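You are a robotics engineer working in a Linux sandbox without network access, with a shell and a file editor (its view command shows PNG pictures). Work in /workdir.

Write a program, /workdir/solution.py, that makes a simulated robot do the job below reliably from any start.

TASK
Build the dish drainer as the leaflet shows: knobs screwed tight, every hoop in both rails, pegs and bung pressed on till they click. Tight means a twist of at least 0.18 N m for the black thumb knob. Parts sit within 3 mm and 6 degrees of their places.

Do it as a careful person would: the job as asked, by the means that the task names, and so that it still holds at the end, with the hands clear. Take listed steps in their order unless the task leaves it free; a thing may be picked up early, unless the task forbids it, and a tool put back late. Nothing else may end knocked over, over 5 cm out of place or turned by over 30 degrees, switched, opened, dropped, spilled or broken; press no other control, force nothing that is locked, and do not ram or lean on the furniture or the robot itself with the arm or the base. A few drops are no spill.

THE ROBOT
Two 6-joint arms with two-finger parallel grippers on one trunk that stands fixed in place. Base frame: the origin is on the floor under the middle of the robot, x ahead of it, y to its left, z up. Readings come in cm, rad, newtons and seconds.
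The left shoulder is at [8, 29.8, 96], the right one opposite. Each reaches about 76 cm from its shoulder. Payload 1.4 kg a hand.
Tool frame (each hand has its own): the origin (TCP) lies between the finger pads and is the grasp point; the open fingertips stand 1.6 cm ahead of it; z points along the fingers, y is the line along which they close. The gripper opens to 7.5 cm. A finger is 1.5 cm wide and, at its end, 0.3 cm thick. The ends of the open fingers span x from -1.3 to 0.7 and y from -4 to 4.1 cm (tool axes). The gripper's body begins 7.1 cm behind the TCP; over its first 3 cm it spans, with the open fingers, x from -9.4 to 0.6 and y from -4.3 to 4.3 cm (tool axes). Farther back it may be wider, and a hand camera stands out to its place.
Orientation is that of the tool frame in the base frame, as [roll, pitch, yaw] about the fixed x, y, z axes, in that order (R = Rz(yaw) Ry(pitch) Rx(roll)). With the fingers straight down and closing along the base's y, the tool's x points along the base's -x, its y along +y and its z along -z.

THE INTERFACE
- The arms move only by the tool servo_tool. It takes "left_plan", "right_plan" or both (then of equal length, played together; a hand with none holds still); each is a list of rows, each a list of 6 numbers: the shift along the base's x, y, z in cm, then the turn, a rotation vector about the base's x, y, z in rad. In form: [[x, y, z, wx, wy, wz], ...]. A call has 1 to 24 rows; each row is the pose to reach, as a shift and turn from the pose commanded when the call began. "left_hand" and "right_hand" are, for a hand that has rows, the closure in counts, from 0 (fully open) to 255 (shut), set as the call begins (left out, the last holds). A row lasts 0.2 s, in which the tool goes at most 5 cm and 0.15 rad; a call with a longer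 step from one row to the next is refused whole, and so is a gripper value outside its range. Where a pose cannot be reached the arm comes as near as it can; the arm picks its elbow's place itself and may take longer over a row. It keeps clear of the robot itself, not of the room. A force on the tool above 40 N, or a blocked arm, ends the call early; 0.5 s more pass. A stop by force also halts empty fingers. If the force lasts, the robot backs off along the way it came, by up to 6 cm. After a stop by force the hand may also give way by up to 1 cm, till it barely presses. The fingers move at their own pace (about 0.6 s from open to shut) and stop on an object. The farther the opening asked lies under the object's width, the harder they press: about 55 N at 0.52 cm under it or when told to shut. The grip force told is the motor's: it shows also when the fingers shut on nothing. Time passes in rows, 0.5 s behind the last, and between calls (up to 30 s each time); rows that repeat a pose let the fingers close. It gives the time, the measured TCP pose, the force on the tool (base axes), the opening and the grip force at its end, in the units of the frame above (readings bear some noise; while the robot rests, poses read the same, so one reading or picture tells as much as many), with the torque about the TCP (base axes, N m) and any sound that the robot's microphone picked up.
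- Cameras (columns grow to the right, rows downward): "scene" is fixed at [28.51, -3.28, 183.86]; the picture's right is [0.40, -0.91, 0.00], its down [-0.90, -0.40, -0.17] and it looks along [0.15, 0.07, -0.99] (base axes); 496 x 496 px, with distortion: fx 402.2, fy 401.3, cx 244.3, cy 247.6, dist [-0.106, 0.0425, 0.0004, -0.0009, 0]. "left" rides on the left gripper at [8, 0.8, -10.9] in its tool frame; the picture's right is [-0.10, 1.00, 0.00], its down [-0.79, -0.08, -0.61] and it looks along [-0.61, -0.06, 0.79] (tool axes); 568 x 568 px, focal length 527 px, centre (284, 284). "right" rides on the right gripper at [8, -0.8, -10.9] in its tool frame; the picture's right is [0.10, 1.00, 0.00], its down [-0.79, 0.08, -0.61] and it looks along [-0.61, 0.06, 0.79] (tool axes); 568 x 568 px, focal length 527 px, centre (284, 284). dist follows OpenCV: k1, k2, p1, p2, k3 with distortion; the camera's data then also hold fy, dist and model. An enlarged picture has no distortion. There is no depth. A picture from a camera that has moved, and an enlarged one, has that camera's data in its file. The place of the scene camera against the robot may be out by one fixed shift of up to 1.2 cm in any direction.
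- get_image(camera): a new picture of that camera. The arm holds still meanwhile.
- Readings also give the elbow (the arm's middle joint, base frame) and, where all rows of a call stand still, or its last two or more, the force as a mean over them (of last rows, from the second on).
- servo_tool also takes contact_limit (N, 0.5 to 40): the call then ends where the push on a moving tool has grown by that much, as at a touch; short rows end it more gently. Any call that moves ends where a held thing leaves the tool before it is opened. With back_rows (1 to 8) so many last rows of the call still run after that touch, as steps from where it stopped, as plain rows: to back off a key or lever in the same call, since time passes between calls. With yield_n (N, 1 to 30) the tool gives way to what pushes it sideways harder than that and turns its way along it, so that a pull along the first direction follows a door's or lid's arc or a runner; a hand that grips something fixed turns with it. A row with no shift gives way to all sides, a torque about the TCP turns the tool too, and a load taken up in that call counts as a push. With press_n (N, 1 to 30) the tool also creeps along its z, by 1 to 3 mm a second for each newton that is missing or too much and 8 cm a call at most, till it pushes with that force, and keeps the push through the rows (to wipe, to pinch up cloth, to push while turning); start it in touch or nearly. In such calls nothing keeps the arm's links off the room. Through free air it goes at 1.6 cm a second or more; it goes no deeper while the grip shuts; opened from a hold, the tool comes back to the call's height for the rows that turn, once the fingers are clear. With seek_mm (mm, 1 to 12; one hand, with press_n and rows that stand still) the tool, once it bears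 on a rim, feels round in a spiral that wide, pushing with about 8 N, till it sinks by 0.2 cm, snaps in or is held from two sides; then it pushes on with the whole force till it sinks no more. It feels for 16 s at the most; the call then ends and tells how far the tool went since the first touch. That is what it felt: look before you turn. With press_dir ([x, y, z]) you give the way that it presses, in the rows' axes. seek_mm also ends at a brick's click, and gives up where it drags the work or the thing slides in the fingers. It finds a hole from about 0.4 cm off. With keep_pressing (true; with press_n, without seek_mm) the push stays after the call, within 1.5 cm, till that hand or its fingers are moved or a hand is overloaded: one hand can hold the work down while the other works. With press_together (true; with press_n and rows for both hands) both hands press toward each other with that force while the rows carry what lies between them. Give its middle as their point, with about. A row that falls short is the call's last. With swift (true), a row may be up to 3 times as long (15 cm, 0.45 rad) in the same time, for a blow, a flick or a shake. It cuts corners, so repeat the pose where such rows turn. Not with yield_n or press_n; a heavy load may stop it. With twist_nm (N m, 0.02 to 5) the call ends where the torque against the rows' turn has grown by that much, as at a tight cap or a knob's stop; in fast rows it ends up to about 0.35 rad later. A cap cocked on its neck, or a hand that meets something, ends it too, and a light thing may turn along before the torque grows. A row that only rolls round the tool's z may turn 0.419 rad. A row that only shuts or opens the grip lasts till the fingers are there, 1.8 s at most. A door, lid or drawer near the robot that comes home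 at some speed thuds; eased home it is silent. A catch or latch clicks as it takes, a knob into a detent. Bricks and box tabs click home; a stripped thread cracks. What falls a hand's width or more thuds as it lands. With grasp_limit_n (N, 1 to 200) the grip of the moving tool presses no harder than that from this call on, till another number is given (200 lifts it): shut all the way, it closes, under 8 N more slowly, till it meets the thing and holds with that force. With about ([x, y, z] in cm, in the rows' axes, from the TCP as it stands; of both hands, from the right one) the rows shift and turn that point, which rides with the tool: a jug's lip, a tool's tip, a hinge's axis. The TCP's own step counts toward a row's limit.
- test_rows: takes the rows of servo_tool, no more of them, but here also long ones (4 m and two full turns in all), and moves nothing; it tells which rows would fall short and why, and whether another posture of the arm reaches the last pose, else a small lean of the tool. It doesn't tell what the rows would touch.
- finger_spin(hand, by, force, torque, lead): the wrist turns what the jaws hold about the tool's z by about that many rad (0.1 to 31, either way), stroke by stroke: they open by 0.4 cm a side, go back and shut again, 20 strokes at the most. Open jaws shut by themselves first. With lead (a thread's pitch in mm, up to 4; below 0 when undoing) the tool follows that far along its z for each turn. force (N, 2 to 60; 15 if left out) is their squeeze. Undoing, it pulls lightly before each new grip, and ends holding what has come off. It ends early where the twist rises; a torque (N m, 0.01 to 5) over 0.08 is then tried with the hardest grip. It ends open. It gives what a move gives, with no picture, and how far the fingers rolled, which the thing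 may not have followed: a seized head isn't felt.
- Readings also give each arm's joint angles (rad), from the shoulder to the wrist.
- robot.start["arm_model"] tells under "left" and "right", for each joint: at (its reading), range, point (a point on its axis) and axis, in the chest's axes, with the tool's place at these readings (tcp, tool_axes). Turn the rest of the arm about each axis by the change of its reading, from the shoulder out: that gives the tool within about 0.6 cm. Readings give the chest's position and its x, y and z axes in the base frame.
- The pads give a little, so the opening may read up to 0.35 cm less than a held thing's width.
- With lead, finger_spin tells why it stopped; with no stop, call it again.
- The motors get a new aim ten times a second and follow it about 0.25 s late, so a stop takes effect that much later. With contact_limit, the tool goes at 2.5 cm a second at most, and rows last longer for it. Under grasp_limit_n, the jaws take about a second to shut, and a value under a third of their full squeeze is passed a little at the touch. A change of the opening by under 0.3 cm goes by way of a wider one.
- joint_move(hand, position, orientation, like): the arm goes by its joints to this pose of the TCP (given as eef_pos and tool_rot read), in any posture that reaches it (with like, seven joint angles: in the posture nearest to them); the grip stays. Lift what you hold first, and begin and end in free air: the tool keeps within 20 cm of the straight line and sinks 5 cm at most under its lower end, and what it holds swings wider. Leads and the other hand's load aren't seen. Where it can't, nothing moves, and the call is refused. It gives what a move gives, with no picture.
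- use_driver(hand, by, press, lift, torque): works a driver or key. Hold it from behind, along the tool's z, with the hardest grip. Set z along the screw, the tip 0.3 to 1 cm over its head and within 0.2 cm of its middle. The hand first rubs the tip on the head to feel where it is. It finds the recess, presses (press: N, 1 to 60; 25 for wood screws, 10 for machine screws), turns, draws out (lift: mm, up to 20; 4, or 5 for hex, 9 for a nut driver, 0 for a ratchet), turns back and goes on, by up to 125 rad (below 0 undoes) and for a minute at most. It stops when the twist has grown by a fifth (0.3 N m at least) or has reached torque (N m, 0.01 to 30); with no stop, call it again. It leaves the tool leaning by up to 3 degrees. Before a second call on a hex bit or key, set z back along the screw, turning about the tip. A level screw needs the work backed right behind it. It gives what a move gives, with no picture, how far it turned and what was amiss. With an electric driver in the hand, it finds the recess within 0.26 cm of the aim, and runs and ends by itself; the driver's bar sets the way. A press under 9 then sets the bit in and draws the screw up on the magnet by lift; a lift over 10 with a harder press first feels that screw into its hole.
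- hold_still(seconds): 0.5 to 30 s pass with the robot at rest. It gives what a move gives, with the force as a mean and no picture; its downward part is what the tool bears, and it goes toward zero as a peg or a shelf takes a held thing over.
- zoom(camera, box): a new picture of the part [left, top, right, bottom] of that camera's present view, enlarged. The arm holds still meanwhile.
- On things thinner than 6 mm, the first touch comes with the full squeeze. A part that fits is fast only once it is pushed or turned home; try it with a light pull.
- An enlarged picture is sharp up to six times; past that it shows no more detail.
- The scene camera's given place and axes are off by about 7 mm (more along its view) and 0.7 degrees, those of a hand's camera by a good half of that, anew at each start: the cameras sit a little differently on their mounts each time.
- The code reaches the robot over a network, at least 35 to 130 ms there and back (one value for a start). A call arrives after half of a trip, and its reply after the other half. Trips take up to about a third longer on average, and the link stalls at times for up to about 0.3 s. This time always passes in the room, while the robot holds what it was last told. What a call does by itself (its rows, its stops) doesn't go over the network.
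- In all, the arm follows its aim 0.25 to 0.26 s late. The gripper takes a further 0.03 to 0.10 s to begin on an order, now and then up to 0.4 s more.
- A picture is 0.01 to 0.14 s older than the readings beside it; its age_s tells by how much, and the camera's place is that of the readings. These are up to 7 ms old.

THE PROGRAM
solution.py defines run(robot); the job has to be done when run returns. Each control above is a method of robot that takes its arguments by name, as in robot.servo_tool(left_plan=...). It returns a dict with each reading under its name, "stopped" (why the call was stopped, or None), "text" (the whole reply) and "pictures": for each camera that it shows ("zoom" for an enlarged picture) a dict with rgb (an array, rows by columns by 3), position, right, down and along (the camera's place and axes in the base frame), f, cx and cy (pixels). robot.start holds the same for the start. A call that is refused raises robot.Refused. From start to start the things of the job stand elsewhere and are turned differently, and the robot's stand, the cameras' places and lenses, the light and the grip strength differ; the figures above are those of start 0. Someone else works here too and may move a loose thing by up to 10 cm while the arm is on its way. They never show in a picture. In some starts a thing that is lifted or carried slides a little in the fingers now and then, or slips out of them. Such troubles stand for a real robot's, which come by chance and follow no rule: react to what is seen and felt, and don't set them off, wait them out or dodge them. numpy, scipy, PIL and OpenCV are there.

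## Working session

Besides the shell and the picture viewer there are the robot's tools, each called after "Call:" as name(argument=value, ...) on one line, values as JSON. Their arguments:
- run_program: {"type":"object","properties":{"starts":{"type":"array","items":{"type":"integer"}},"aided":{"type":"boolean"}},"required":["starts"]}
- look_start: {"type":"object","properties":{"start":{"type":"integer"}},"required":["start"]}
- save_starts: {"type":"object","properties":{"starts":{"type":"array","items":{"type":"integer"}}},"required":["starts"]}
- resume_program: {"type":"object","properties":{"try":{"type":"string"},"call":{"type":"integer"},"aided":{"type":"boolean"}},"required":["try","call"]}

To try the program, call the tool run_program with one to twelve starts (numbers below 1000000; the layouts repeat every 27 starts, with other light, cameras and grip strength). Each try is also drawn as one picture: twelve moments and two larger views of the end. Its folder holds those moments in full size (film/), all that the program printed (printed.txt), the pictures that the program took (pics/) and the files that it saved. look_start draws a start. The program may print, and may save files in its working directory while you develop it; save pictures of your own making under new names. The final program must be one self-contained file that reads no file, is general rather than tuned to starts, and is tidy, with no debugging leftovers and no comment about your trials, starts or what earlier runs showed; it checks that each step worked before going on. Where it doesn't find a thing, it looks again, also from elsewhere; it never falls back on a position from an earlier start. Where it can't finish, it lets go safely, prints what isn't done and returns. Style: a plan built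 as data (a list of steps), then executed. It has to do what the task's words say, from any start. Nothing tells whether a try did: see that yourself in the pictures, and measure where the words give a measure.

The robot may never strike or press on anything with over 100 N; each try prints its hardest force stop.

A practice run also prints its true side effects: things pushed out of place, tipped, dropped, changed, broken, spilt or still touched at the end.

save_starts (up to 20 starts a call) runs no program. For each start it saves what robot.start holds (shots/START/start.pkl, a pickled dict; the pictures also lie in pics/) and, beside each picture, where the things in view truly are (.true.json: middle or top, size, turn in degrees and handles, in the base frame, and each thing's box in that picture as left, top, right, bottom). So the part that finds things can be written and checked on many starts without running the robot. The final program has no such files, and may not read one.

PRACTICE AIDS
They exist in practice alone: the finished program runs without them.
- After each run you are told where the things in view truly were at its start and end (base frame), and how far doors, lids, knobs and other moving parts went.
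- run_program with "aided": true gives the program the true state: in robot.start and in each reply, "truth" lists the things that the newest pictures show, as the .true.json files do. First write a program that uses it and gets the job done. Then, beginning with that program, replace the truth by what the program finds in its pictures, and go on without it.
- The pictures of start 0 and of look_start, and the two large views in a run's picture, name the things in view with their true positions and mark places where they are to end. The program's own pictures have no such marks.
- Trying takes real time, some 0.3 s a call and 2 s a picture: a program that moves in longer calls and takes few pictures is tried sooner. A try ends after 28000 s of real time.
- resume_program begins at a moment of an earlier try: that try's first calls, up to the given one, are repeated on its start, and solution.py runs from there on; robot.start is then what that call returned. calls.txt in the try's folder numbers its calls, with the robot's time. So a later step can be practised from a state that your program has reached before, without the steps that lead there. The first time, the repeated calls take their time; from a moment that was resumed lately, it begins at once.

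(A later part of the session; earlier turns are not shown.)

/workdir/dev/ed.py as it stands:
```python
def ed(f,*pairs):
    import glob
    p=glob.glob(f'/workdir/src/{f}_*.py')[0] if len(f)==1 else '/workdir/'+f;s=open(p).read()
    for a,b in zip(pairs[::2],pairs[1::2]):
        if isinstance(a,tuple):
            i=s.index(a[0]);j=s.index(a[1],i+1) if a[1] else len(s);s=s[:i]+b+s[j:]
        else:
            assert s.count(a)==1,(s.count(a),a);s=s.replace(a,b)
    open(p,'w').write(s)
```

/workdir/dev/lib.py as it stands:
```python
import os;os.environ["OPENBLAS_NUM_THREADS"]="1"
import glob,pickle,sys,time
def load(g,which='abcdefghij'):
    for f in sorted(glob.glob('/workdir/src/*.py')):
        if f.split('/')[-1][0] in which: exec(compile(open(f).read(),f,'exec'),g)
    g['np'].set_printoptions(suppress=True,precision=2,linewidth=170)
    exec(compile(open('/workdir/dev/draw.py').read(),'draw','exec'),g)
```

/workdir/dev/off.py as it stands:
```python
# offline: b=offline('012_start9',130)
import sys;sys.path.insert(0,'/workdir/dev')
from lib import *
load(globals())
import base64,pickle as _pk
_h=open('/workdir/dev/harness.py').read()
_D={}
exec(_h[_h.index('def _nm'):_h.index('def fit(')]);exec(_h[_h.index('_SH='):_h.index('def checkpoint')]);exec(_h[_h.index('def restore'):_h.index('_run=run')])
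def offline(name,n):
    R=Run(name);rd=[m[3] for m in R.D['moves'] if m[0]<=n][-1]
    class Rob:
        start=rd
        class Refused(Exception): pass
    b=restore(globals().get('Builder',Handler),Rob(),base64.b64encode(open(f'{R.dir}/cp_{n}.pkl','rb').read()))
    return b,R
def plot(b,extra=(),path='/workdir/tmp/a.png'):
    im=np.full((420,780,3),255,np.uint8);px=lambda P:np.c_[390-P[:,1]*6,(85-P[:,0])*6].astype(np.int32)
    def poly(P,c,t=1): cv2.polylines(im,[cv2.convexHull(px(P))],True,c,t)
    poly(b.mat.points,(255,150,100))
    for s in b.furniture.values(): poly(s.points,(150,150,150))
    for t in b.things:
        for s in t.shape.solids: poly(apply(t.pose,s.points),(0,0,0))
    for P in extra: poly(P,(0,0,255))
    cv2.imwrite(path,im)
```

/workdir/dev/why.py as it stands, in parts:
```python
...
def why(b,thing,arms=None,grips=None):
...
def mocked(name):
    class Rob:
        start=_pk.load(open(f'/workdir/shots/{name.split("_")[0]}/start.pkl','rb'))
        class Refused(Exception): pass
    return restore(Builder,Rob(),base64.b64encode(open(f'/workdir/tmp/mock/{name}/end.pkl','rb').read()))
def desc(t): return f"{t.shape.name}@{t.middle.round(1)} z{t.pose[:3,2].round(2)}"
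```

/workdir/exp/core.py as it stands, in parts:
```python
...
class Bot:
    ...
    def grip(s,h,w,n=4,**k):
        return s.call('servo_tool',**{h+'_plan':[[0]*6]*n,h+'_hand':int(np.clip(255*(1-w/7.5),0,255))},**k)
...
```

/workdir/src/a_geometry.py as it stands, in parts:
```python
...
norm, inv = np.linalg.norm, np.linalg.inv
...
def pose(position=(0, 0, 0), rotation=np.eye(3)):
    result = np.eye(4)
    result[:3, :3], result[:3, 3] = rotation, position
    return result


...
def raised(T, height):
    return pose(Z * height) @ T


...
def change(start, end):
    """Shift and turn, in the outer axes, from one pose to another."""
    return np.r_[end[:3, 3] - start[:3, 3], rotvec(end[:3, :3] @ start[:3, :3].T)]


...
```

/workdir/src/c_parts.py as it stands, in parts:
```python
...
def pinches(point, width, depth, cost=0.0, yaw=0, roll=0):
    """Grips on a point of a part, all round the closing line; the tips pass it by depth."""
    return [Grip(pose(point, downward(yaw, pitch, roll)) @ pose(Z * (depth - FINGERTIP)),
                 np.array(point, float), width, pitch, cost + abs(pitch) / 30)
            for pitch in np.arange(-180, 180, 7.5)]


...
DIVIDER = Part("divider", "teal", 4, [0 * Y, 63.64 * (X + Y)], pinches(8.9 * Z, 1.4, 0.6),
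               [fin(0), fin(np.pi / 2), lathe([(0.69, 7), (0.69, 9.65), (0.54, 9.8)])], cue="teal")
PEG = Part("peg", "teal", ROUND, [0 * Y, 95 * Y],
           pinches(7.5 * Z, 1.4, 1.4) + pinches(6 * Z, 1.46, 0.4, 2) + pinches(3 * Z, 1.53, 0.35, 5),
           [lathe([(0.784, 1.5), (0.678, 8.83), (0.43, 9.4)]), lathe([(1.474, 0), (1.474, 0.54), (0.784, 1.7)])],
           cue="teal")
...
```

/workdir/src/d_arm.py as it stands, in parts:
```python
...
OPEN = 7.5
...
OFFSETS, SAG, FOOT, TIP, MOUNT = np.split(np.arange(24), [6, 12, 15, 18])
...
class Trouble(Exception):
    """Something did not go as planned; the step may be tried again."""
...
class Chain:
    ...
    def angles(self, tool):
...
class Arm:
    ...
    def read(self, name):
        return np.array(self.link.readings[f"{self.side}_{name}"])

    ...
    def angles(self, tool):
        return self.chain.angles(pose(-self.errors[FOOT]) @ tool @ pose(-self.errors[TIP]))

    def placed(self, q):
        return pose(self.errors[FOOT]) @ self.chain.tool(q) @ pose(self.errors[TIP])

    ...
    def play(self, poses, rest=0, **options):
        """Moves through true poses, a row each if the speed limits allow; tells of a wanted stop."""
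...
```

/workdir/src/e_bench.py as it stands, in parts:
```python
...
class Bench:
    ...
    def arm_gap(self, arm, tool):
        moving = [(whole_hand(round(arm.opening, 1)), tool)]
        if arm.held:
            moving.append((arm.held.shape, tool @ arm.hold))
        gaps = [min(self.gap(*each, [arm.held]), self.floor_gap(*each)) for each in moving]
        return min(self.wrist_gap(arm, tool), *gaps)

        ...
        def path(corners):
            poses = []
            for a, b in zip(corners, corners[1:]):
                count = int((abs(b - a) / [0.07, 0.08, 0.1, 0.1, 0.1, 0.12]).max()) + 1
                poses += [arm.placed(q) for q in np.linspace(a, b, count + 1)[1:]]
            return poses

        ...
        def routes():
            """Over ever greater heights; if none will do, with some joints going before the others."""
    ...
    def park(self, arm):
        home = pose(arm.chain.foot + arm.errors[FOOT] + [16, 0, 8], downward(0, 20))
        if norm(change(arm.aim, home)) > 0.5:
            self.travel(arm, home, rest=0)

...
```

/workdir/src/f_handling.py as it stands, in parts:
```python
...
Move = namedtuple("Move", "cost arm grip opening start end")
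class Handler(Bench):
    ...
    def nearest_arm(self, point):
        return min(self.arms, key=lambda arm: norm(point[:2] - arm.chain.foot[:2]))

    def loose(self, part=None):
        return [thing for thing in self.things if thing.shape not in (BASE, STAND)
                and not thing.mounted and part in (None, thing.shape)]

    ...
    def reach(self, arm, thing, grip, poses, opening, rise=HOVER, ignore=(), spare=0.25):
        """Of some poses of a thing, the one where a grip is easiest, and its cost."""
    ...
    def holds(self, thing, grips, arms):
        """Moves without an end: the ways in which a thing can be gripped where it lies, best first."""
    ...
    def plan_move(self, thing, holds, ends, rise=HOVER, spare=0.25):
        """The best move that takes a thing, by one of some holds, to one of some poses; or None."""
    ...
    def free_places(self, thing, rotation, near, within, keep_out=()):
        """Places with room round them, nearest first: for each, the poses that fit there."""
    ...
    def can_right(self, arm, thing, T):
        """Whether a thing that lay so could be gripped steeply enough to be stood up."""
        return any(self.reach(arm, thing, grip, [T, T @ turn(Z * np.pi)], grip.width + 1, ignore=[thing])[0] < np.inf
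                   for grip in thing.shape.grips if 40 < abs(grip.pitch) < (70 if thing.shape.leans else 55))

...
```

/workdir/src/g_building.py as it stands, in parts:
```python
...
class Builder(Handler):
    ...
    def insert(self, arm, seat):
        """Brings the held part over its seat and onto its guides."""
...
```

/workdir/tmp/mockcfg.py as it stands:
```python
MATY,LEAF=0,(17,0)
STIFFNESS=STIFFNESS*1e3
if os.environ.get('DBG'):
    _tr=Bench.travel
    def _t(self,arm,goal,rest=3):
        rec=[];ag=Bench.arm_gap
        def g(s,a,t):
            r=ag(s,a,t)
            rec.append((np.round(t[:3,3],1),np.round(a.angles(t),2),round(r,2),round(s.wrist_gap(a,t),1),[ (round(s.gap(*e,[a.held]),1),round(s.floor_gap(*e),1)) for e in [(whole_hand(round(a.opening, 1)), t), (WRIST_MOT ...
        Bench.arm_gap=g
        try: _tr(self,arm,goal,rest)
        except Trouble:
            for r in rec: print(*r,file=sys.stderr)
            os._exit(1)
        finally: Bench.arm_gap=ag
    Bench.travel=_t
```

```bash
cd /workdir && python - <<'E'
import sys;sys.path.insert(0,'/workdir/dev')
from ed import ed
ed('c','63.64 * (X + Y)], pinches(8.9 * Z, 1.4, 0.6),','''63.64 * (X + Y)],
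               [grip for yaw in (0, 22.5, 45, 67.5) for grip in pinches(8.9 * Z, 1.4, 0.6, yaw=yaw)],''')
E
cat > tmp/q.py <<'E'
exec(open('/workdir/dev/off.py').read());exec(open('/workdir/dev/why.py').read())
np.set_printoptions(legacy='1.25',suppress=True)
for n,P in (('7_1',PEG),('16_0',PEG)):
    b=mocked(n);th=b.loose(P)[0];H=b.holds(th,P.grips,b.arms);print('==',n,desc(th),b.mat.points.max(0),b.mat.points.min(0),[(h.grip.pitch,h.grip.point[2]) for h in H][:8])
    if not H: why(b,th,[b.nearest_arm(th.middle)])
E
python tmp/q.py; grep -B8 -m1 "MOCK HIT" tmp/mock/11_2/log.txt | grep -v fit# | cut -c1-170; grep -B14 -m1 "no clear" tmp/mock/11_2/log.txt | grep -v fit# | cut -c1-170;grep -B14 -m1 "no clear" tmp/mock/14_1/log.txt | grep -v fit# | cut -c1-170; DBG=1 python dev/mock.py 14:1 2>tmp/dbg.txt & sleep 45; kill %1; pkill -f mock.py; head -2 tmp/dbg.txt;  sed -n 75,84p tmp/dbg.txt | sed 's/np.float64//g'
```

```text
== 7_1 peg@[ 71.  -40.8  75.1] z[-0.03  1.   -0.09] [66.5 46.1 74.7] [ 30.3 -36.1  34.7] []
right {'room': 896, 'floor': 179, 'room up': 5}
    room (-0.0, 52.5, array([ 0.58, -0.64, -0.51]), array([-0.4 , -0.77,  0.5 ]))
    floor (-0.02, 82.5, array([ 0.5 , -0.19, -0.84]), array([-0.03, -0.98,  0.2 ]))
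    room up (-0.01, 75.0, array([ 0.49, -0.31, -0.81]), array([-0.1 , -0.95,  0.31]))
== 16_0 peg@[ 62.8 -51.4  75.1] z[ 0.27  0.96 -0.09] [64.2 40.1 74.7] [ 28.  -42.1  34.7] []
right {'room': 819, 'floor': 253, 'room up': 1, 'gap': 7}
    room (-0.01, 135.0, array([ 0.66,  0.5 , -0.56]), array([ 0.28, -0.86, -0.44]))
    floor (-0.01, 112.5, array([ 0.53,  0.17, -0.83]), array([-0.08, -0.97, -0.25]))
    room up (-0.02, -112.5, array([ 0.53,  0.17, -0.83]), array([0.08, 0.97, 0.25]))
    gap (-1.4, -82.5, array([ 0.42, -0.33, -0.84]), array([ 0.33,  0.92, -0.2 ]))
[263 p67 552s] LET_GO right
[265 p67 555s]   -> True
[265 p67 555s] EXAMINE knob@[ 32.76 -23.37  76.05] T95
[266 p67 556s] TROUBLE in examine the right arm has no clear way
[266 p67 556s] RECOVER
[266 p67 556s] MOCK HIT right -0.19 [ 32.79 -23.23  81.92]
[251 p64 524s] SET_ASIDE knob@[ 36.3 -39.8  75.8] T180 
[251 p64 524s] GRASP knob@[ 36.3 -39.8  75.8] T180 move(right c=10.2 g=6.50 z0=[ 0.32 -0.63 -0.71] to [ 32.76 -23.37  76.2 ] x1=[0.2  0.74 0.64])
[260 p66 543s] PUT_DOWN right [ 32.76 -23.37  76.2 ]
[263 p67 552s] LET_GO right
[265 p67 555s]   -> True
[265 p67 555s] EXAMINE knob@[ 32.76 -23.37  76.05] T95
[266 p67 556s] TROUBLE in examine the right arm has no clear way
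[ 41.  -53.4  80.5] [-0.51  0.82  1.14  1.19  0.   -0.92] 0.3 1.3 [(np.float64(0.3), np.float64(4.9)), (np.float64(1.3), np.float64(19.6))]
[ 35.8 -10.8  83.5] [ 0.69  0.4   1.71  1.04  0.   -1.86] 3.0 3.0 [(3.0, np.float64(6.5)), (3.0, np.float64(21.2))]
[ 45.5 -35.8  91. ] [-0.04  0.55  1.15  1.44  0.   -1.29] 3.0 3.0 [(3.0, (14.7)), (3.0, (29.4))]
[ 45.4 -33.2  91. ] [ 0.03  0.53  1.19  1.42  0.   -1.34] 3.0 3.0 [(3.0, (14.7)), (3.0, (29.4))]
[ 45.2 -30.7  91.1] [ 0.09  0.51  1.22  1.41  0.   -1.39] 3.0 3.0 [(3.0, (14.8)), (3.0, (28.8))]
[ 44.8 -28.2  91. ] [ 0.16  0.48  1.26  1.4   0.   -1.44] 3.0 3.0 [(3.0, (14.7)), (3.0, (28.8))]
[ 44.2 -25.7  91. ] [ 0.23  0.46  1.29  1.39  0.   -1.5 ] 3.0 3.0 [(3.0, (14.6)), (3.0, (28.7))]
[ 43.4 -23.3  91. ] [ 0.29  0.44  1.33  1.38  0.   -1.55] 3.0 3.0 [(3.0, (14.1)), (3.0, (28.7))]
[ 42.5 -21.   91. ] [ 0.36  0.41  1.37  1.36  0.   -1.6 ] 3.0 3.0 [(3.0, (14.0)), (3.0, (28.7))]
[ 41.5 -18.7  90.9] [ 0.42  0.39  1.4   1.35  0.   -1.65] 3.0 3.0 [(3.0, (14.0)), (3.0, (28.6))]
[ 40.3 -16.6  90.8] [ 0.49  0.36  1.44  1.34  0.   -1.7 ] 3.0 3.0 [(3.0, (13.9)), (3.0, (28.5))]
[ 38.9 -14.5  90.8] [ 0.56  0.34  1.47  1.33  0.   -1.76] 3.0 3.0 [(3.0, (13.8)), (3.0, (28.5))]
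```

```bash
cd /workdir && python - <<'E'
import sys;sys.path.insert(0,'/workdir/dev')
from ed import ed
ed('e',('    def travel(self','    def park('),'''    def routes(self, arm, start, goal, detours):
        """Ways between two poses: over ever greater heights or, as detours, drawn by lot."""
        def lifted(tool, height):
            q = arm.angles(raised(tool, max(height - tool[2, 3], 0)))
            limits = arm.chain.limits + [0.06, -0.06]
            return np.clip(np.clip(q, *limits.T), *(limits.T + arm.errors[OFFSETS]))

        for rise in self.lots.uniform(6, 28, 100) if detours else (0, 3, 6, 10, 14, 20, 28):
            height = min(start[2, 3], goal[2, 3]) + rise
            first, last = (lifted(pose(self.lots.normal(0, 3 * detours, 3)) @ end, height) for end in (start, goal))
            middle = [np.where(self.lots.random(6) < 0.5, first, last)] if detours else []
            corners, poses = [arm.angles(start), first, *middle, last, arm.angles(goal)], []
            for a, b in zip(corners, corners[1:]):
                count = int((abs(b - a) / [0.07, 0.08, 0.1, 0.1, 0.1, 0.12]).max()) + 1
                poses += [arm.placed(q) for q in np.linspace(a, b, count + 1)[1:]]
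            yield poses

    def travel(self, arm, goal, rest=3):
        """Goes to a pose by the lowest way that is clear."""
        def tightness(poses):
            """Less than the usual room will do only next to a tight start or goal."""
            total = 0
            for tool in poses:
                wish = min([2.5] + [gap + 0.3 * norm(change(end, tool) * [1, 1, 1, 8, 8, 8]) for end, gap in ends])
                gap = self.arm_gap(arm, tool) + 0.3
                if gap < min(wish, 0.8):
                    return np.inf
                total += max(wish - gap, 0)
            return total

        ends = [(end, self.arm_gap(arm, end)) for end in (arm.aim, goal)]
        least, best = np.inf, None
        for detours in (False, True):
            for poses in self.routes(arm, arm.aim, goal, detours):
                if least and (cost := tightness(poses)) < least:
                    least, best = cost, poses
            if best:
                arm.play(best, rest)
                return
        raise Trouble(f"the {arm.side} arm has no clear way")

''')
ed('f','''            for opening in (min(grip.width + 2.0, OPEN), grip.width + 1.0):
                cost, start = self.reach(arm, thing, grip, starts, opening)
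                if start is not None:
                    found.append(Move(grip.cost + cost, arm, grip, opening, pose(thing.pose[:3, 3], start[:3, :3]), None))
''','''            for play, extra in ((2.0, 0), (1.0, 1), (0.6, 5)):
                opening = min(grip.width + play, OPEN)
                cost, start = self.reach(arm, thing, grip, starts, opening)
                if start is not None:
                    start = pose(thing.pose[:3, 3], start[:3, :3])
                    found.append(Move(grip.cost + cost + extra, arm, grip, opening, start, None))
''')
E
timeout 575 python dev/mock.py 16 7:1 16:1 11:2 14:1 0 1 2 4 6 8 9 10 12 13 14 15 2>&1 | cut -c1-200
```

```text
7:1 sim 1236 cpu 47 puts 8 hits [] base [40.4 -5. ] rows [30, 30, 29, 30] The dish drainer is built.
16 sim 1318 cpu 56 puts 9 hits [] base [43.1 -5. ] rows [30, 30, 29, 30] The dish drainer is built.
16:1 sim 1216 cpu 64 puts 10 hits [] base [43.1 -5. ] rows [30, 30, 29, 30] mount divider 1: the divider cannot be gripped where it lies | mount divider 1:  | Not done: mount divider 1
11:2 sim 1366 cpu 69 puts 10 hits [] base [37.  1.] rows [30, 31, 30, 30] The dish drainer is built.
14:1 sim 1271 cpu 46 puts 9 hits [] base [40.7 -4.7] rows [30, 30, 29, 30] The dish drainer is built.
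0 sim 1193 cpu 54 puts 8 hits [] base [39. 13.] rows [16, 16, 30, 30] The dish drainer is built.
1 sim 1235 cpu 52 puts 9 hits [] base [39. 13.] rows [16, 16, 30, 30] The dish drainer is built.
2 sim 1396 cpu 61 puts 12 hits [] base [42.9 -5.6] rows [30, 30, 30, 30] The dish drainer is built.
4 sim 1371 cpu 64 puts 11 hits [] base [39.2 -2.8] rows [30, 30, 30, 30] The dish drainer is built.
6 sim 1264 cpu 49 puts 8 hits [] base [41. -7.] rows [29, 30, 30, 30] The dish drainer is built.
8 sim 703 cpu 46 puts 6 hits [] base [39.1  1. ] rows [30, 30, 29, 30] mount bung 1: the right arm was stopped: out of reach | mount bung 1:  | Not done: mount bung 1
9 sim 1362 cpu 71 puts 11 hits [] base [38.9 -2.7] rows [30, 30, 30, 31] The dish drainer is built.
10 sim 1378 cpu 64 puts 11 hits [298] base [37. 10.] rows [21, 20, 30, 30] The dish drainer is built.
12 sim 1367 cpu 62 puts 11 hits [] base [35.2  4.5] rows [30, 31, 30, 30] The dish drainer is built.
13 sim 1472 cpu 69 puts 14 hits [] base [39.1 -1.8] rows [30, 30, 30, 30] The dish drainer is built.
14 sim 1253 cpu 57 puts 9 hits [] base [40.7 -4.7] rows [30, 30, 29, 30] The dish drainer is built.
15 sim 1293 cpu 63 puts 9 hits [621] base [37. 10.] rows [21, 20, 30, 30] The dish drainer is built.
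```

```bash
cd /workdir && for n in 10_0 15_0; do grep -B18 -A2 -m1 "MOCK HIT" tmp/mock/$n/log.txt | grep -v fit# | tail -5| cut -c1-170; done; grep -B24 -m1 "out of reach" tmp/mock/8_0/log.txt | grep -v fit# | tail -4 | cut -c1-170; cat > tmp/q.py <<'E'
exec(open('/workdir/dev/off.py').read());exec(open('/workdir/dev/why.py').read())
np.set_printoptions(legacy='1.25',suppress=True)
b=mocked('16_1');th=b.loose(DIVIDER)[0];arm=b.arms[1];H=b.holds(th,DIVIDER.grips,b.arms);print([(h.grip.pitch,(h.start@h.grip.tool)[:3,1].round(2).tolist()) for h in H][:9]);why(b,th,[arm])
for ends in itertools.islice(b.free_places(th,DIVIDER.rests[1][:3,:3],arm.chain.foot+36*X,36),4):
    E=[T for T in ends if b.can_right(arm,th,T)];print(ends[0][:3,3].round(),len(ends),len(E),b.plan_move(th,H,E) is None,b.plan_move(th,H,ends) is None)
E
python tmp/q.py
```

```text
[284 p72 572s] ===== mount knob 4
[284 p72 572s] EXAMINE knob@[ 48.1 -20.4  74.7] T0
[290 p73 585s] GRASP knob@[ 48.1 -20.4  74.7] T0 move(right c=8.1 g=2.75 z0=[ 0.14  0.36 -0.92] to [37.    4.5  75.32] x1=[-0.92  0.   -0.38])
[298 p75 602s] MOCK HIT right -0.09 [ 47.93 -20.85  77.55]
[299 p75 604s] PUT_DOWN right [37.    4.5  75.32]
[616 p159 1182s] PUT_DOWN right [ 42.01 -34.21  75.52]
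[620 p160 1193s] LET_GO right
[621 p160 1194s] MOCK HIT right -0.01 [ 39.64 -33.58  76.8 ]
[622 p160 1197s]   -> True
[622 p160 1197s] EXAMINE peg@[ 42.01 -34.21  75.37] T95
[311 p79 639s] SET_ASIDE bung@[ 52.66 -47.11  74.75] T62 
[311 p79 639s] GRASP bung@[ 52.66 -47.11  74.75] T62 move(right c=9.6 g=1.75 z0=[-0.05 -0.27 -0.96] to [ 55.45 -31.62  74.81] x1=[0.18 0.69 0.7 ])
[313 p79 646s] REPLY servo_tool False ['falls short']
[313 p79 646s] TROUBLE in grasp the right arm was stopped: out of reach
[(112.5, [0.92, 0.01, 0.38]), (120.0, [0.92, 0.01, 0.38]), (112.5, [0.92, 0.01, -0.38]), (112.5, [1.0, 0.01, -0.0]), (112.5, [0.71, 0.01, 0.71]), (120.0, [0.92, 0.01, -0.38]), (120.0, [0.71, 0.01, 0.71]), (127.5, [0.71, 0.01, 0.71])]
right {'floor': 62, 'room up': 2, 'room': 138, 'gap': 36, 'wrist': 4, 'ok': 4}
    floor (-0.03, 60.0, array([ 0.33,  0.5 , -0.8 ]), array([-0.2 ,  0.86,  0.46]))
    room up (-0.03, -135.0, array([-0.49, -0.71, -0.5 ]), array([ 0.51, -0.7 ,  0.5 ]))
    room (-0.0, -90.0, array([-0.,  0., -1.]), array([ 0.01, -1.  , -0.  ]))
    gap (-0.03, 127.5, array([ 0.31, -0.61, -0.73]), array([ 0.22,  0.8 , -0.56]))
    wrist (-0.83, 105.0, array([ 0.  , -0.26, -0.97]), array([-0.01,  0.97, -0.26]))
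    ok (2.0, 120.0, array([ 0.62, -0.49, -0.61]), array([ 0.34,  0.87, -0.35]))
[ 39. -37.  77.] 4 0 True False
[ 33. -37.  77.] 2 0 True False
[ 45. -33.  77.] 22 0 True False
[ 36. -38.  77.] 8 0 True True
```

```bash
cd /workdir; wc -l src/*.py; ls runs | tail -20
```

```text
   157 src/a_geometry.py
   282 src/b_vision.py
   213 src/c_parts.py
   244 src/d_arm.py
   434 src/e_bench.py
   453 src/f_handling.py
   360 src/g_building.py
  2143 total
024_start4
024_start5
024_start6
024_start7
024_start8
025_start0
026_start0
027_start0
028_start28
028_start29
028_start30
028_start31
028_start33
028_start34
028_start35
028_start37
028_start38
028_start4
028_start40
028_start43
```

```bash
cd /workdir; cat src/a_geometry.py src/c_parts.py
```

```text
"""Builds the dish drainer of the leaflet with two arms and their hand cameras.

Lengths are in cm and poses are 4 x 4 matrices. The arms first calibrate
themselves on the drainer's base; from then on every part is measured by fitting
its outline to a picture, before it is gripped, in the hand and in its place.
"""
import contextlib
import copy
import itertools
import math
from collections import namedtuple
from functools import cached_property, lru_cache

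import cv2
import numpy as np
from scipy.ndimage import maximum_filter1d
from scipy.optimize import least_squares, linear_sum_assignment
from scipy.spatial import ConvexHull
from scipy.spatial.transform import Rotation

# ---------------------------------------------------------------- geometry

X, Y, Z = np.eye(3)
DEG = np.pi / 180
norm, inv = np.linalg.norm, np.linalg.inv


def rot(vector):
    return cv2.Rodrigues(np.asarray(vector, float))[0]


def rotvec(matrix):
    return cv2.Rodrigues(np.ascontiguousarray(matrix[:3, :3]))[0].ravel()


def pose(position=(0, 0, 0), rotation=np.eye(3)):
    result = np.eye(4)
    result[:3, :3], result[:3, 3] = rotation, position
    return result


def turn(vector, about=(0, 0, 0)):
    """The motion that turns by a rotation vector about a point."""
    rotation = rot(vector)
    return pose(about - rotation @ about, rotation)


def raised(T, height):
    return pose(Z * height) @ T


def backed(tool, distance):
    """The tool moved as straight up as it can go without moving along the closing line."""
    return pose(distance * unit(Z - tool[2, 1] * tool[:3, 1])) @ tool


def apply(T, points):
    return np.asarray(points, float) @ T[:3, :3].T + T[:3, 3]


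def unit(vector):
    return vector / (norm(vector, axis=-1, keepdims=True) + 1e-12)


def angle(a, b):
    return np.arccos(np.clip(unit(a) @ unit(b), -1, 1))


def swing(a, b):
    """The shortest rotation vector that takes direction a to direction b."""
    axis = np.cross(a, b)
    if norm(axis) < 1e-9:
        axis = np.cross(a, X if abs(a[0]) < 0.9 else Y)
    return unit(axis) * angle(a, b)


def change(start, end):
    """Shift and turn, in the outer axes, from one pose to another."""
    return np.r_[end[:3, 3] - start[:3, 3], rotvec(end[:3, :3] @ start[:3, :3].T)]


def changed(T, step):
    return pose(T[:3, 3] + step[:3], rot(step[3:]) @ T[:3, :3])


def between(start, end, shift=4.0, twist=0.14):
    """Evenly spaced poses after start, up to end."""
    step = change(start, end)
    count = int(max(norm(step[:3]) / shift, norm(step[3:]) / twist)) + 1
    return [changed(start, step * k / count) for k in range(1, count + 1)]


def downward(yaw=0.0, pitch=0.0, roll=0.0):
    """Tool axes with the fingers down; pitch leans the tips away from the camera."""
    return rot(Z * yaw * DEG) @ rot(X * roll * DEG) @ rot(Y * (180 - pitch) * DEG)


def circle(radius, z, x=0.0, y=0.0, count=48):
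    a = np.arange(count) * 2 * np.pi / count
    return np.c_[x + radius * np.cos(a), y + radius * np.sin(a), np.full(count, z)]


def grid(middle, half_x, half_y, step):
    xs, ys = (np.arange(-half, half + step / 2, step) for half in (half_x, half_y))
    return middle + np.stack(np.meshgrid(xs, ys, 0, indexing="ij"), -1).reshape(-1, 3)


class Solid:
    """A convex body: the hull of some points, with a coarser hull for quick tests."""

    def __init__(self, points, coarse=None):
        self.points = np.array(points, float)
        hull = ConvexHull(self.points if coarse is None else coarse)
        self.faces = np.unique(hull.equations.round(4), axis=0)
        self.middle = (self.points.min(0) + self.points.max(0)) / 2
        self.half = np.ptp(self.points, axis=0) / 2
        self.radius = norm(self.points - self.middle, axis=1).max()
        self.triangles = hull.points[hull.simplices]

    def distance(self, points):
        """How far points lie outside (negative inside); never too large."""
        return (self.faces[:, :3] @ points.T + self.faces[:, 3:]).max(0)

    def beyond(self, low, high):
        """Whether a face parts the body from the box between two corners."""
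        normals = self.faces[:, :3]
        return (np.minimum(normals * low, normals * high).sum(1) + self.faces[:, 3]).max() > 0

    def crossed(self, eye, points, margin, reach):
        """Which lines of sight meet the body within reach times their length."""
        rate = (points - eye) @ self.faces[:, :3].T + 1e-12
        at = (margin - self.faces[:, :3] @ eye - self.faces[:, 3]) / rate
        enter = np.where(rate < 0, at, 0).max(1)
        leave = np.where(rate > 0, at, np.inf).min(1)
        return np.maximum(enter, 0) < np.minimum(leave, reach)

    def skin(self, spacing):
        """Points spread over the surface."""
        found = [self.triangles.reshape(-1, 3)]
        for corners in self.triangles:
            n = int(norm(corners - np.roll(corners, 1, 0), axis=1).max() / spacing) + 1
            shares = [(i, j, n - i - j) for i in range(n + 1) for j in range(n + 1 - i)]
            found.append(np.array(shares) @ corners / n)
        found = np.vstack(found)
        return found[np.unique(np.floor(found / spacing), axis=0, return_index=True)[1]]


def lathe(profile, x=0.0, y=0.0):
    """A round body from (radius, height) pairs."""
    return Solid(*(np.vstack([circle(r, z, x, y, n) for r, z in profile]) for n in (48, 16)))


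def block(xs, ys, zs):
    along = np.linspace(*ys, int(abs(ys[1] - ys[0]) / 4) + 2)
    return Solid(list(itertools.product(xs, along, zs)))


# ---------------------------------------------------------------- shapes

Edge = namedtuple("Edge", "points cue facing merges", defaults=(None, False))


class Shape:
    """Convex solids, and the outlines by which they are known in a picture."""

    def __init__(self, solids, edges=(), cue=None):
        self.solids = solids
        self.edges = [Edge(s.points, cue, merges=True) for s in solids if cue] + list(edges)
        self.radius = max(norm(s.points, axis=1).max() for s in solids)

    @cached_property
    def skin(self):
        return np.vstack([s.skin(min(0.25 + s.radius / 20, 1.5)) for s in self.solids])

    @cached_property
    def corners(self):
        return np.unique(np.vstack([s.triangles.reshape(-1, 3) for s in self.solids]), axis=0)

    def bodies(self, T, margin=0.0):
        return [(solid, T, margin) for solid in self.solids]

    def visible_edges(self, T, view, bodies):
        """The edges that a view shows: places, outward normals and cues."""
        eye = apply(inv(T), view.eye)
        places, normals, cues = [np.zeros((0, 3))], [np.zeros((0, 2))], []
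        for edge in self.edges:
            if edge.facing is not None and unit(eye - edge.points.mean(0)) @ edge.facing < 0.15:
                continue
            points, across = outline(view, apply(T, edge.points))
            if len(points):
                others = [(s, T, -0.02) for s in self.solids if s.points is not edge.points]
                keep = ~hidden(view.eye, points, others, 9.0 if edge.merges else 0.998)
                places.append(points[keep])
                normals.append(across[keep])
                cues += [edge.cue] * keep.sum()
        places, normals = np.vstack(places), np.vstack(normals)
        keep = ~hidden(view.eye, places, view.hidden_by + list(bodies))
        return places[keep], normals[keep], np.array(cues, str)[keep]


def rounded(half_x, half_y, radius, z):
    return np.vstack([circle(radius, z, x * (half_x - radius), y * (half_y - radius), 32)
                      for x in (1, -1) for y in np.linspace(-1, 1, 9)])


FLOOR, RIM, STUD_TOP, PIN_TOP, RING_TOP, DRAIN_TOP = 0.62, 1.55, 3.72, 2.0, 1.82, 1.42
HALF_WIDTH, HALF_LENGTH = 9.8, 19.8
STUDS = [(5, 17), (-5, 17), (5, -6), (-5, -6)]
PINS = [(0, -10.8), (-5.8, -10.8), (-5.8, -16.5)]
RING, DRAIN = (5.18, -14.6), (-0.6, -16.8)
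HOOP_HOLES = [-7.5, -4.5, -1.5, 1.5, 4.5, 7.5]


def base_shape():
    a, b = HALF_WIDTH, HALF_LENGTH
    posts = [lathe([(0.3, FLOOR), (0.3, STUD_TOP - 0.15), (0.18, STUD_TOP)], *at) for at in STUDS]
    posts += [lathe([(0.49, FLOOR), (0.49, PIN_TOP - 0.14), (0.35, PIN_TOP)], *at) for at in PINS]
    posts += [lathe([(3.25, FLOOR), (3.25, RING_TOP)], *RING),
              lathe([(1.4, FLOOR), (1.4, DRAIN_TOP)], *DRAIN)]
    walls = [block((s * (a - 0.4), s * a), (1 - b, b - 1), (0, RIM)) for s in (1, -1)]
    walls += [block((1 - a, a - 1), (s * (b - 0.4), s * b), (0, RIM)) for s in (1, -1)]
    edges = [Edge(np.r_[rounded(a, b, 1.6, RIM), rounded(a, b, 1.6, 0.44)], "light"),
             Edge(circle(2.97, RING_TOP, *RING), "any"), Edge(circle(0.93, DRAIN_TOP, *DRAIN), "dark")]
    return Shape(posts + walls, edges + [Edge(post.points, "dark") for post in posts])


BASE = base_shape()
WHITE_FLOOR = grid(np.array([0, 4, FLOOR]), 7, 12, 1.0)

# Sections through a finger: z, its two ends in x, its two faces outward from the pad.
FINGER = [(1.6, 0.53, -0.71, 0, 0.24), (1.3, 0.53, -0.96, 0, 0.32), (-1.09, 0.53, -2.99, 0.06, 0.75),
          (-4.88, 0.53, -6.18, 0.3, 2.26), (-5.5, 0.53, -8.89, 1.31, 2.58)]
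PALM = block((-9.4, 0.7), (-6.5, 6.5), (-10.5, -5.3))
WRIST = lathe([(4.3, -21), (4.3, -10)], x=-4.3)
WRIST_MOTORS = Shape([block((-10, 4), (-4, 4), (-4, 11))])
LINK = block((-4.5, 4.5), (-4.5, 4.5), (-5, 30))
CAMERA = Solid([(x, y, z) for y in (-3.2, 3.2)
                for x, z in ((9.8, -9.5), (6.2, -12.3), (11.5, -11.7), (8, -14.8), (0, -15), (0, -12.5))])


@lru_cache(maxsize=64)
def hand_shape(opening):
    fingers = [Solid([(x, side * (opening / 2 + y), z) for z, *s in piece for x in s[:2] for y in s[2:]])
               for side in (1, -1) for piece in (FINGER[:3], FINGER[2:])]
    return Shape(fingers + [PALM], [Edge(f.points, "dark", merges=True) for f in fingers])


class Assembly:
    """Shapes that are fixed to each other, given as (shape, pose)."""

    def __init__(self, members):
        self.members = members

    def visible_edges(self, T, view, bodies):
        found = []
        for shape, at in self.members:
            others = [body for other, there in self.members if there is not at
                      for body in other.bodies(T @ there, -0.03)]
            found.append(shape.visible_edges(T @ at, view, others + list(bodies)))
        return [np.concatenate(column) for column in zip(*found)]


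ROUND = 24
FINGERTIP = FINGER[0][0]
Grip = namedtuple("Grip", "tool point width pitch cost")


def pinches(point, width, depth, cost=0.0, yaw=0, roll=0):
    """Grips on a point of a part, all round the closing line; the tips pass it by depth."""
    return [Grip(pose(point, downward(yaw, pitch, roll)) @ pose(Z * (depth - FINGERTIP)),
                 np.array(point, float), width, pitch, cost + abs(pitch) / 30)
            for pitch in np.arange(-180, 180, 7.5)]


class Part(Shape):
    """A loose thing. It stands along z as it is mounted, and looks the same in so many turns.

    rests are the rotation vectors, in degrees, by which it can lie on a table, and
    leans those from which it settles into the nearest rest when it is let go.
    It shows its colour all over, or else at the points of the swatch.
    """

    def __init__(self, name, colour, turns, rests, grips, solids, edges=(), cue=None, leans=(), swatch=None):
        super().__init__(solids, edges, cue)
        self.name, self.colour, self.turns, self.grips = name, colour, turns, grips
        self.points = np.vstack([solid.points for solid in solids])
        self.middle = (self.points.min(0) + self.points.max(0)) / 2
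        self.inner = np.vstack([0.75 * s.skin(s.radius / 3) + 0.25 * s.middle for s in solids])
        self.swatch = self.inner if swatch is None else swatch
        self.usual_likeness = {None: 0.55, "steel": 0.55, "wood": 0.62}.get(colour, 0.8)
        arms = self.inner - self.middle
        self.leverage = np.array([norm(np.cross(arms, axis), axis=1).mean() for axis in (X, Y, Z)])
        self.rests = [self.standing(rot(np.multiply(rest, DEG))) for rest in rests]
        self.leans = [rot(lean * DEG) for lean in leans]

    def standing(self, rotation):
        """The pose with this rotation that lies on z = 0, its middle over the origin."""
        return pose([*-(rotation @ self.middle)[:2], -(self.points @ rotation[2]).min()], rotation)

    def releases(self, rest):
        """The rotations in which the part can be let go so that it comes to a rest."""
        return [rest[:3, :3]] + [lean for lean in self.leans
                                 if rest is min(self.rests, key=lambda other: angle(other[2, :3], lean[2]))]

    def alike(self, T):
        return [T @ turn(Z * 2 * np.pi * k / self.turns) for k in range(self.turns)]

    def stances(self, rest, step):
        """A way of lying, turned in steps that move its ends by about step."""
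        turns = self.turns if abs(rest[2, 2]) > 0.99 else 1
        extent = norm(apply(rest, self.points)[:, :2], axis=1).max()
        count = 1 if turns == ROUND else int(2 * np.pi * extent / step / turns) + 1
        return [turn(Z * 2 * np.pi * k / count / turns) @ rest for k in range(count)]


def wire(a, b, radius):
    along = pose(a, rot(swing(Z, b - a)))
    return Solid(*(apply(along, np.r_[circle(radius, 0, count=n), circle(radius, norm(b - a), count=n)])
                   for n in (24, 8)))


def hoop_solids():
    side = np.array([(5, 0, 0)] + [(2.8 + 2.2 * np.cos(a), 0, 7.8 + 2.2 * np.sin(a))
                                   for a in np.linspace(0, np.pi / 2, 5)])
    line = np.r_[side, side[::-1] * [-1, 1, 1]]
    return [wire(a, b, 0.26) for a, b in zip(line, line[1:])]


def fin(turned):
    return Solid(apply(turn(Z * turned), [(x, y, z) for half, z in ((2.1, 0), (2.49, 0.4), (2.49, 7.2))
                                          for x in (half, -half) for y in (0.14, -0.14)]))


RAIL = Part("rail", "wood", 2, [0 * X, 90 * X],
            [grip for x in (0, -3, 3) for z, cost in ((1.1, 0), (1.6, 2))
             for grip in pinches((x, 0, z), 2.4, 0.65, cost + abs(x) / 2)]
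            + [grip for x in (0, -3, 3) for grip in pinches((x, -0.7, 1), 2.0, 0.45, 2, roll=90)],
            [Solid(list(itertools.product(np.linspace(-12.8, 12.8, 9), (-1.2, 1.2), (0, 2))))],
            [Edge(circle(0.3, 2, x), "dark", Z) for x in (-11.5, *HOOP_HOLES, 11.5)], "wood",
            [-36 * X, -40 * X, -44 * X])
KNOB = Part("knob", "black", ROUND, [0 * Y, 87 * Y, 180 * Y],
            pinches(1.15 * Z, 2.7, 0.7) + pinches(0.95 * Z, 2.7, 0.35, 2) + pinches(1.35 * Z, 2.7, 0.35, 3),
            [lathe([(0.98, 0.4), (1.36, 0.65), (1.36, 1.63), (1.21, 1.8)]), lathe([(0.98, 0), (0.98, 0.5)])],
            [Edge(circle(0.35, 0), "dark", -Z)], "dark", np.outer([8, 16, 24, 32, 95, 103], Y))
BUNG = Part("bung", "red", ROUND, [0 * Y, 62 * Y, 90 * Y, 180 * Y],
            pinches(1.4 * Z, 2.6, 0.35) + pinches(1.15 * Z, 2.6, 0.35, 2),
            [lathe([(1.3, 0.86), (1.3, 1.8), (1.14, 2.0)]), lathe([(0.77, 0), (0.93, 0.16), (0.93, 0.96)])],
            cue="red", leans=np.outer([8, 16, 24, 30, 97, 104], Y))
HOOP = Part("hoop", None, 2, [90 * X],
            [grip for roll in (22, -22, 34, -34, 46, -46)
             for grip in pinches((0, 0, 10), 0.5, 1.0, (abs(roll) - 22) / 12, roll=roll)],
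            hoop_solids(), cue="any")
CUP = Part("cup", "steel", ROUND, [0 * Y, 90 * Y], pinches(6.6 * Z, 5.8, 1.4), [lathe([(2.9, 0), (2.9, 8)])],
           [Edge(circle(2.9, 8), "grey", Z), Edge(circle(2.68, 8), "dark", Z)], "any", swatch=circle(1.7, 7.8))
DIVIDER = Part("divider", "teal", 4, [0 * Y, 63.64 * (X + Y)],
               [grip for yaw in (0, 22.5, 45, 67.5) for grip in pinches(8.9 * Z, 1.4, 0.6, yaw=yaw)],
               [fin(0), fin(np.pi / 2), lathe([(0.69, 7), (0.69, 9.65), (0.54, 9.8)])], cue="teal")
PEG = Part("peg", "teal", ROUND, [0 * Y, 95 * Y],
           pinches(7.5 * Z, 1.4, 1.4) + pinches(6 * Z, 1.46, 0.4, 2) + pinches(3 * Z, 1.53, 0.35, 5),
           [lathe([(0.784, 1.5), (0.678, 8.83), (0.43, 9.4)]), lathe([(1.474, 0), (1.474, 0.54), (0.784, 1.7)])],
           cue="teal")
STAND = Part("hoop stand", "wood", 2, [0 * X], [],
             [block((x - 1.05, x + 1.05), (-13.8, 13.8), (0.3, 2.6)) for x in (-5, 5)]
             + [block((-6.2, 6.2), (-13.8, 13.8), (0, 0.4))], cue="wood")
STAND_SLOTS = [pose((0, y, 0.4)) for y in (-11.5, -6.9, -2.3, 2.3, 6.9, 11.5)]
SHEET = np.array([(x, y, z) for x, z in ((0, 0.2), (15, 26.3)) for y in np.linspace(-21, 21, 9)])
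LEAFLET = Shape([Solid(np.r_[SHEET, SHEET * [1, 1, 0]])], [Edge(SHEET, "light")])
MAT = Shape([block((-18.1, 18.1), (-41.1, 41.1), (-40, 0))], [Edge(rounded(18.1, 41.1, 2.5, 0), "blue")])
```

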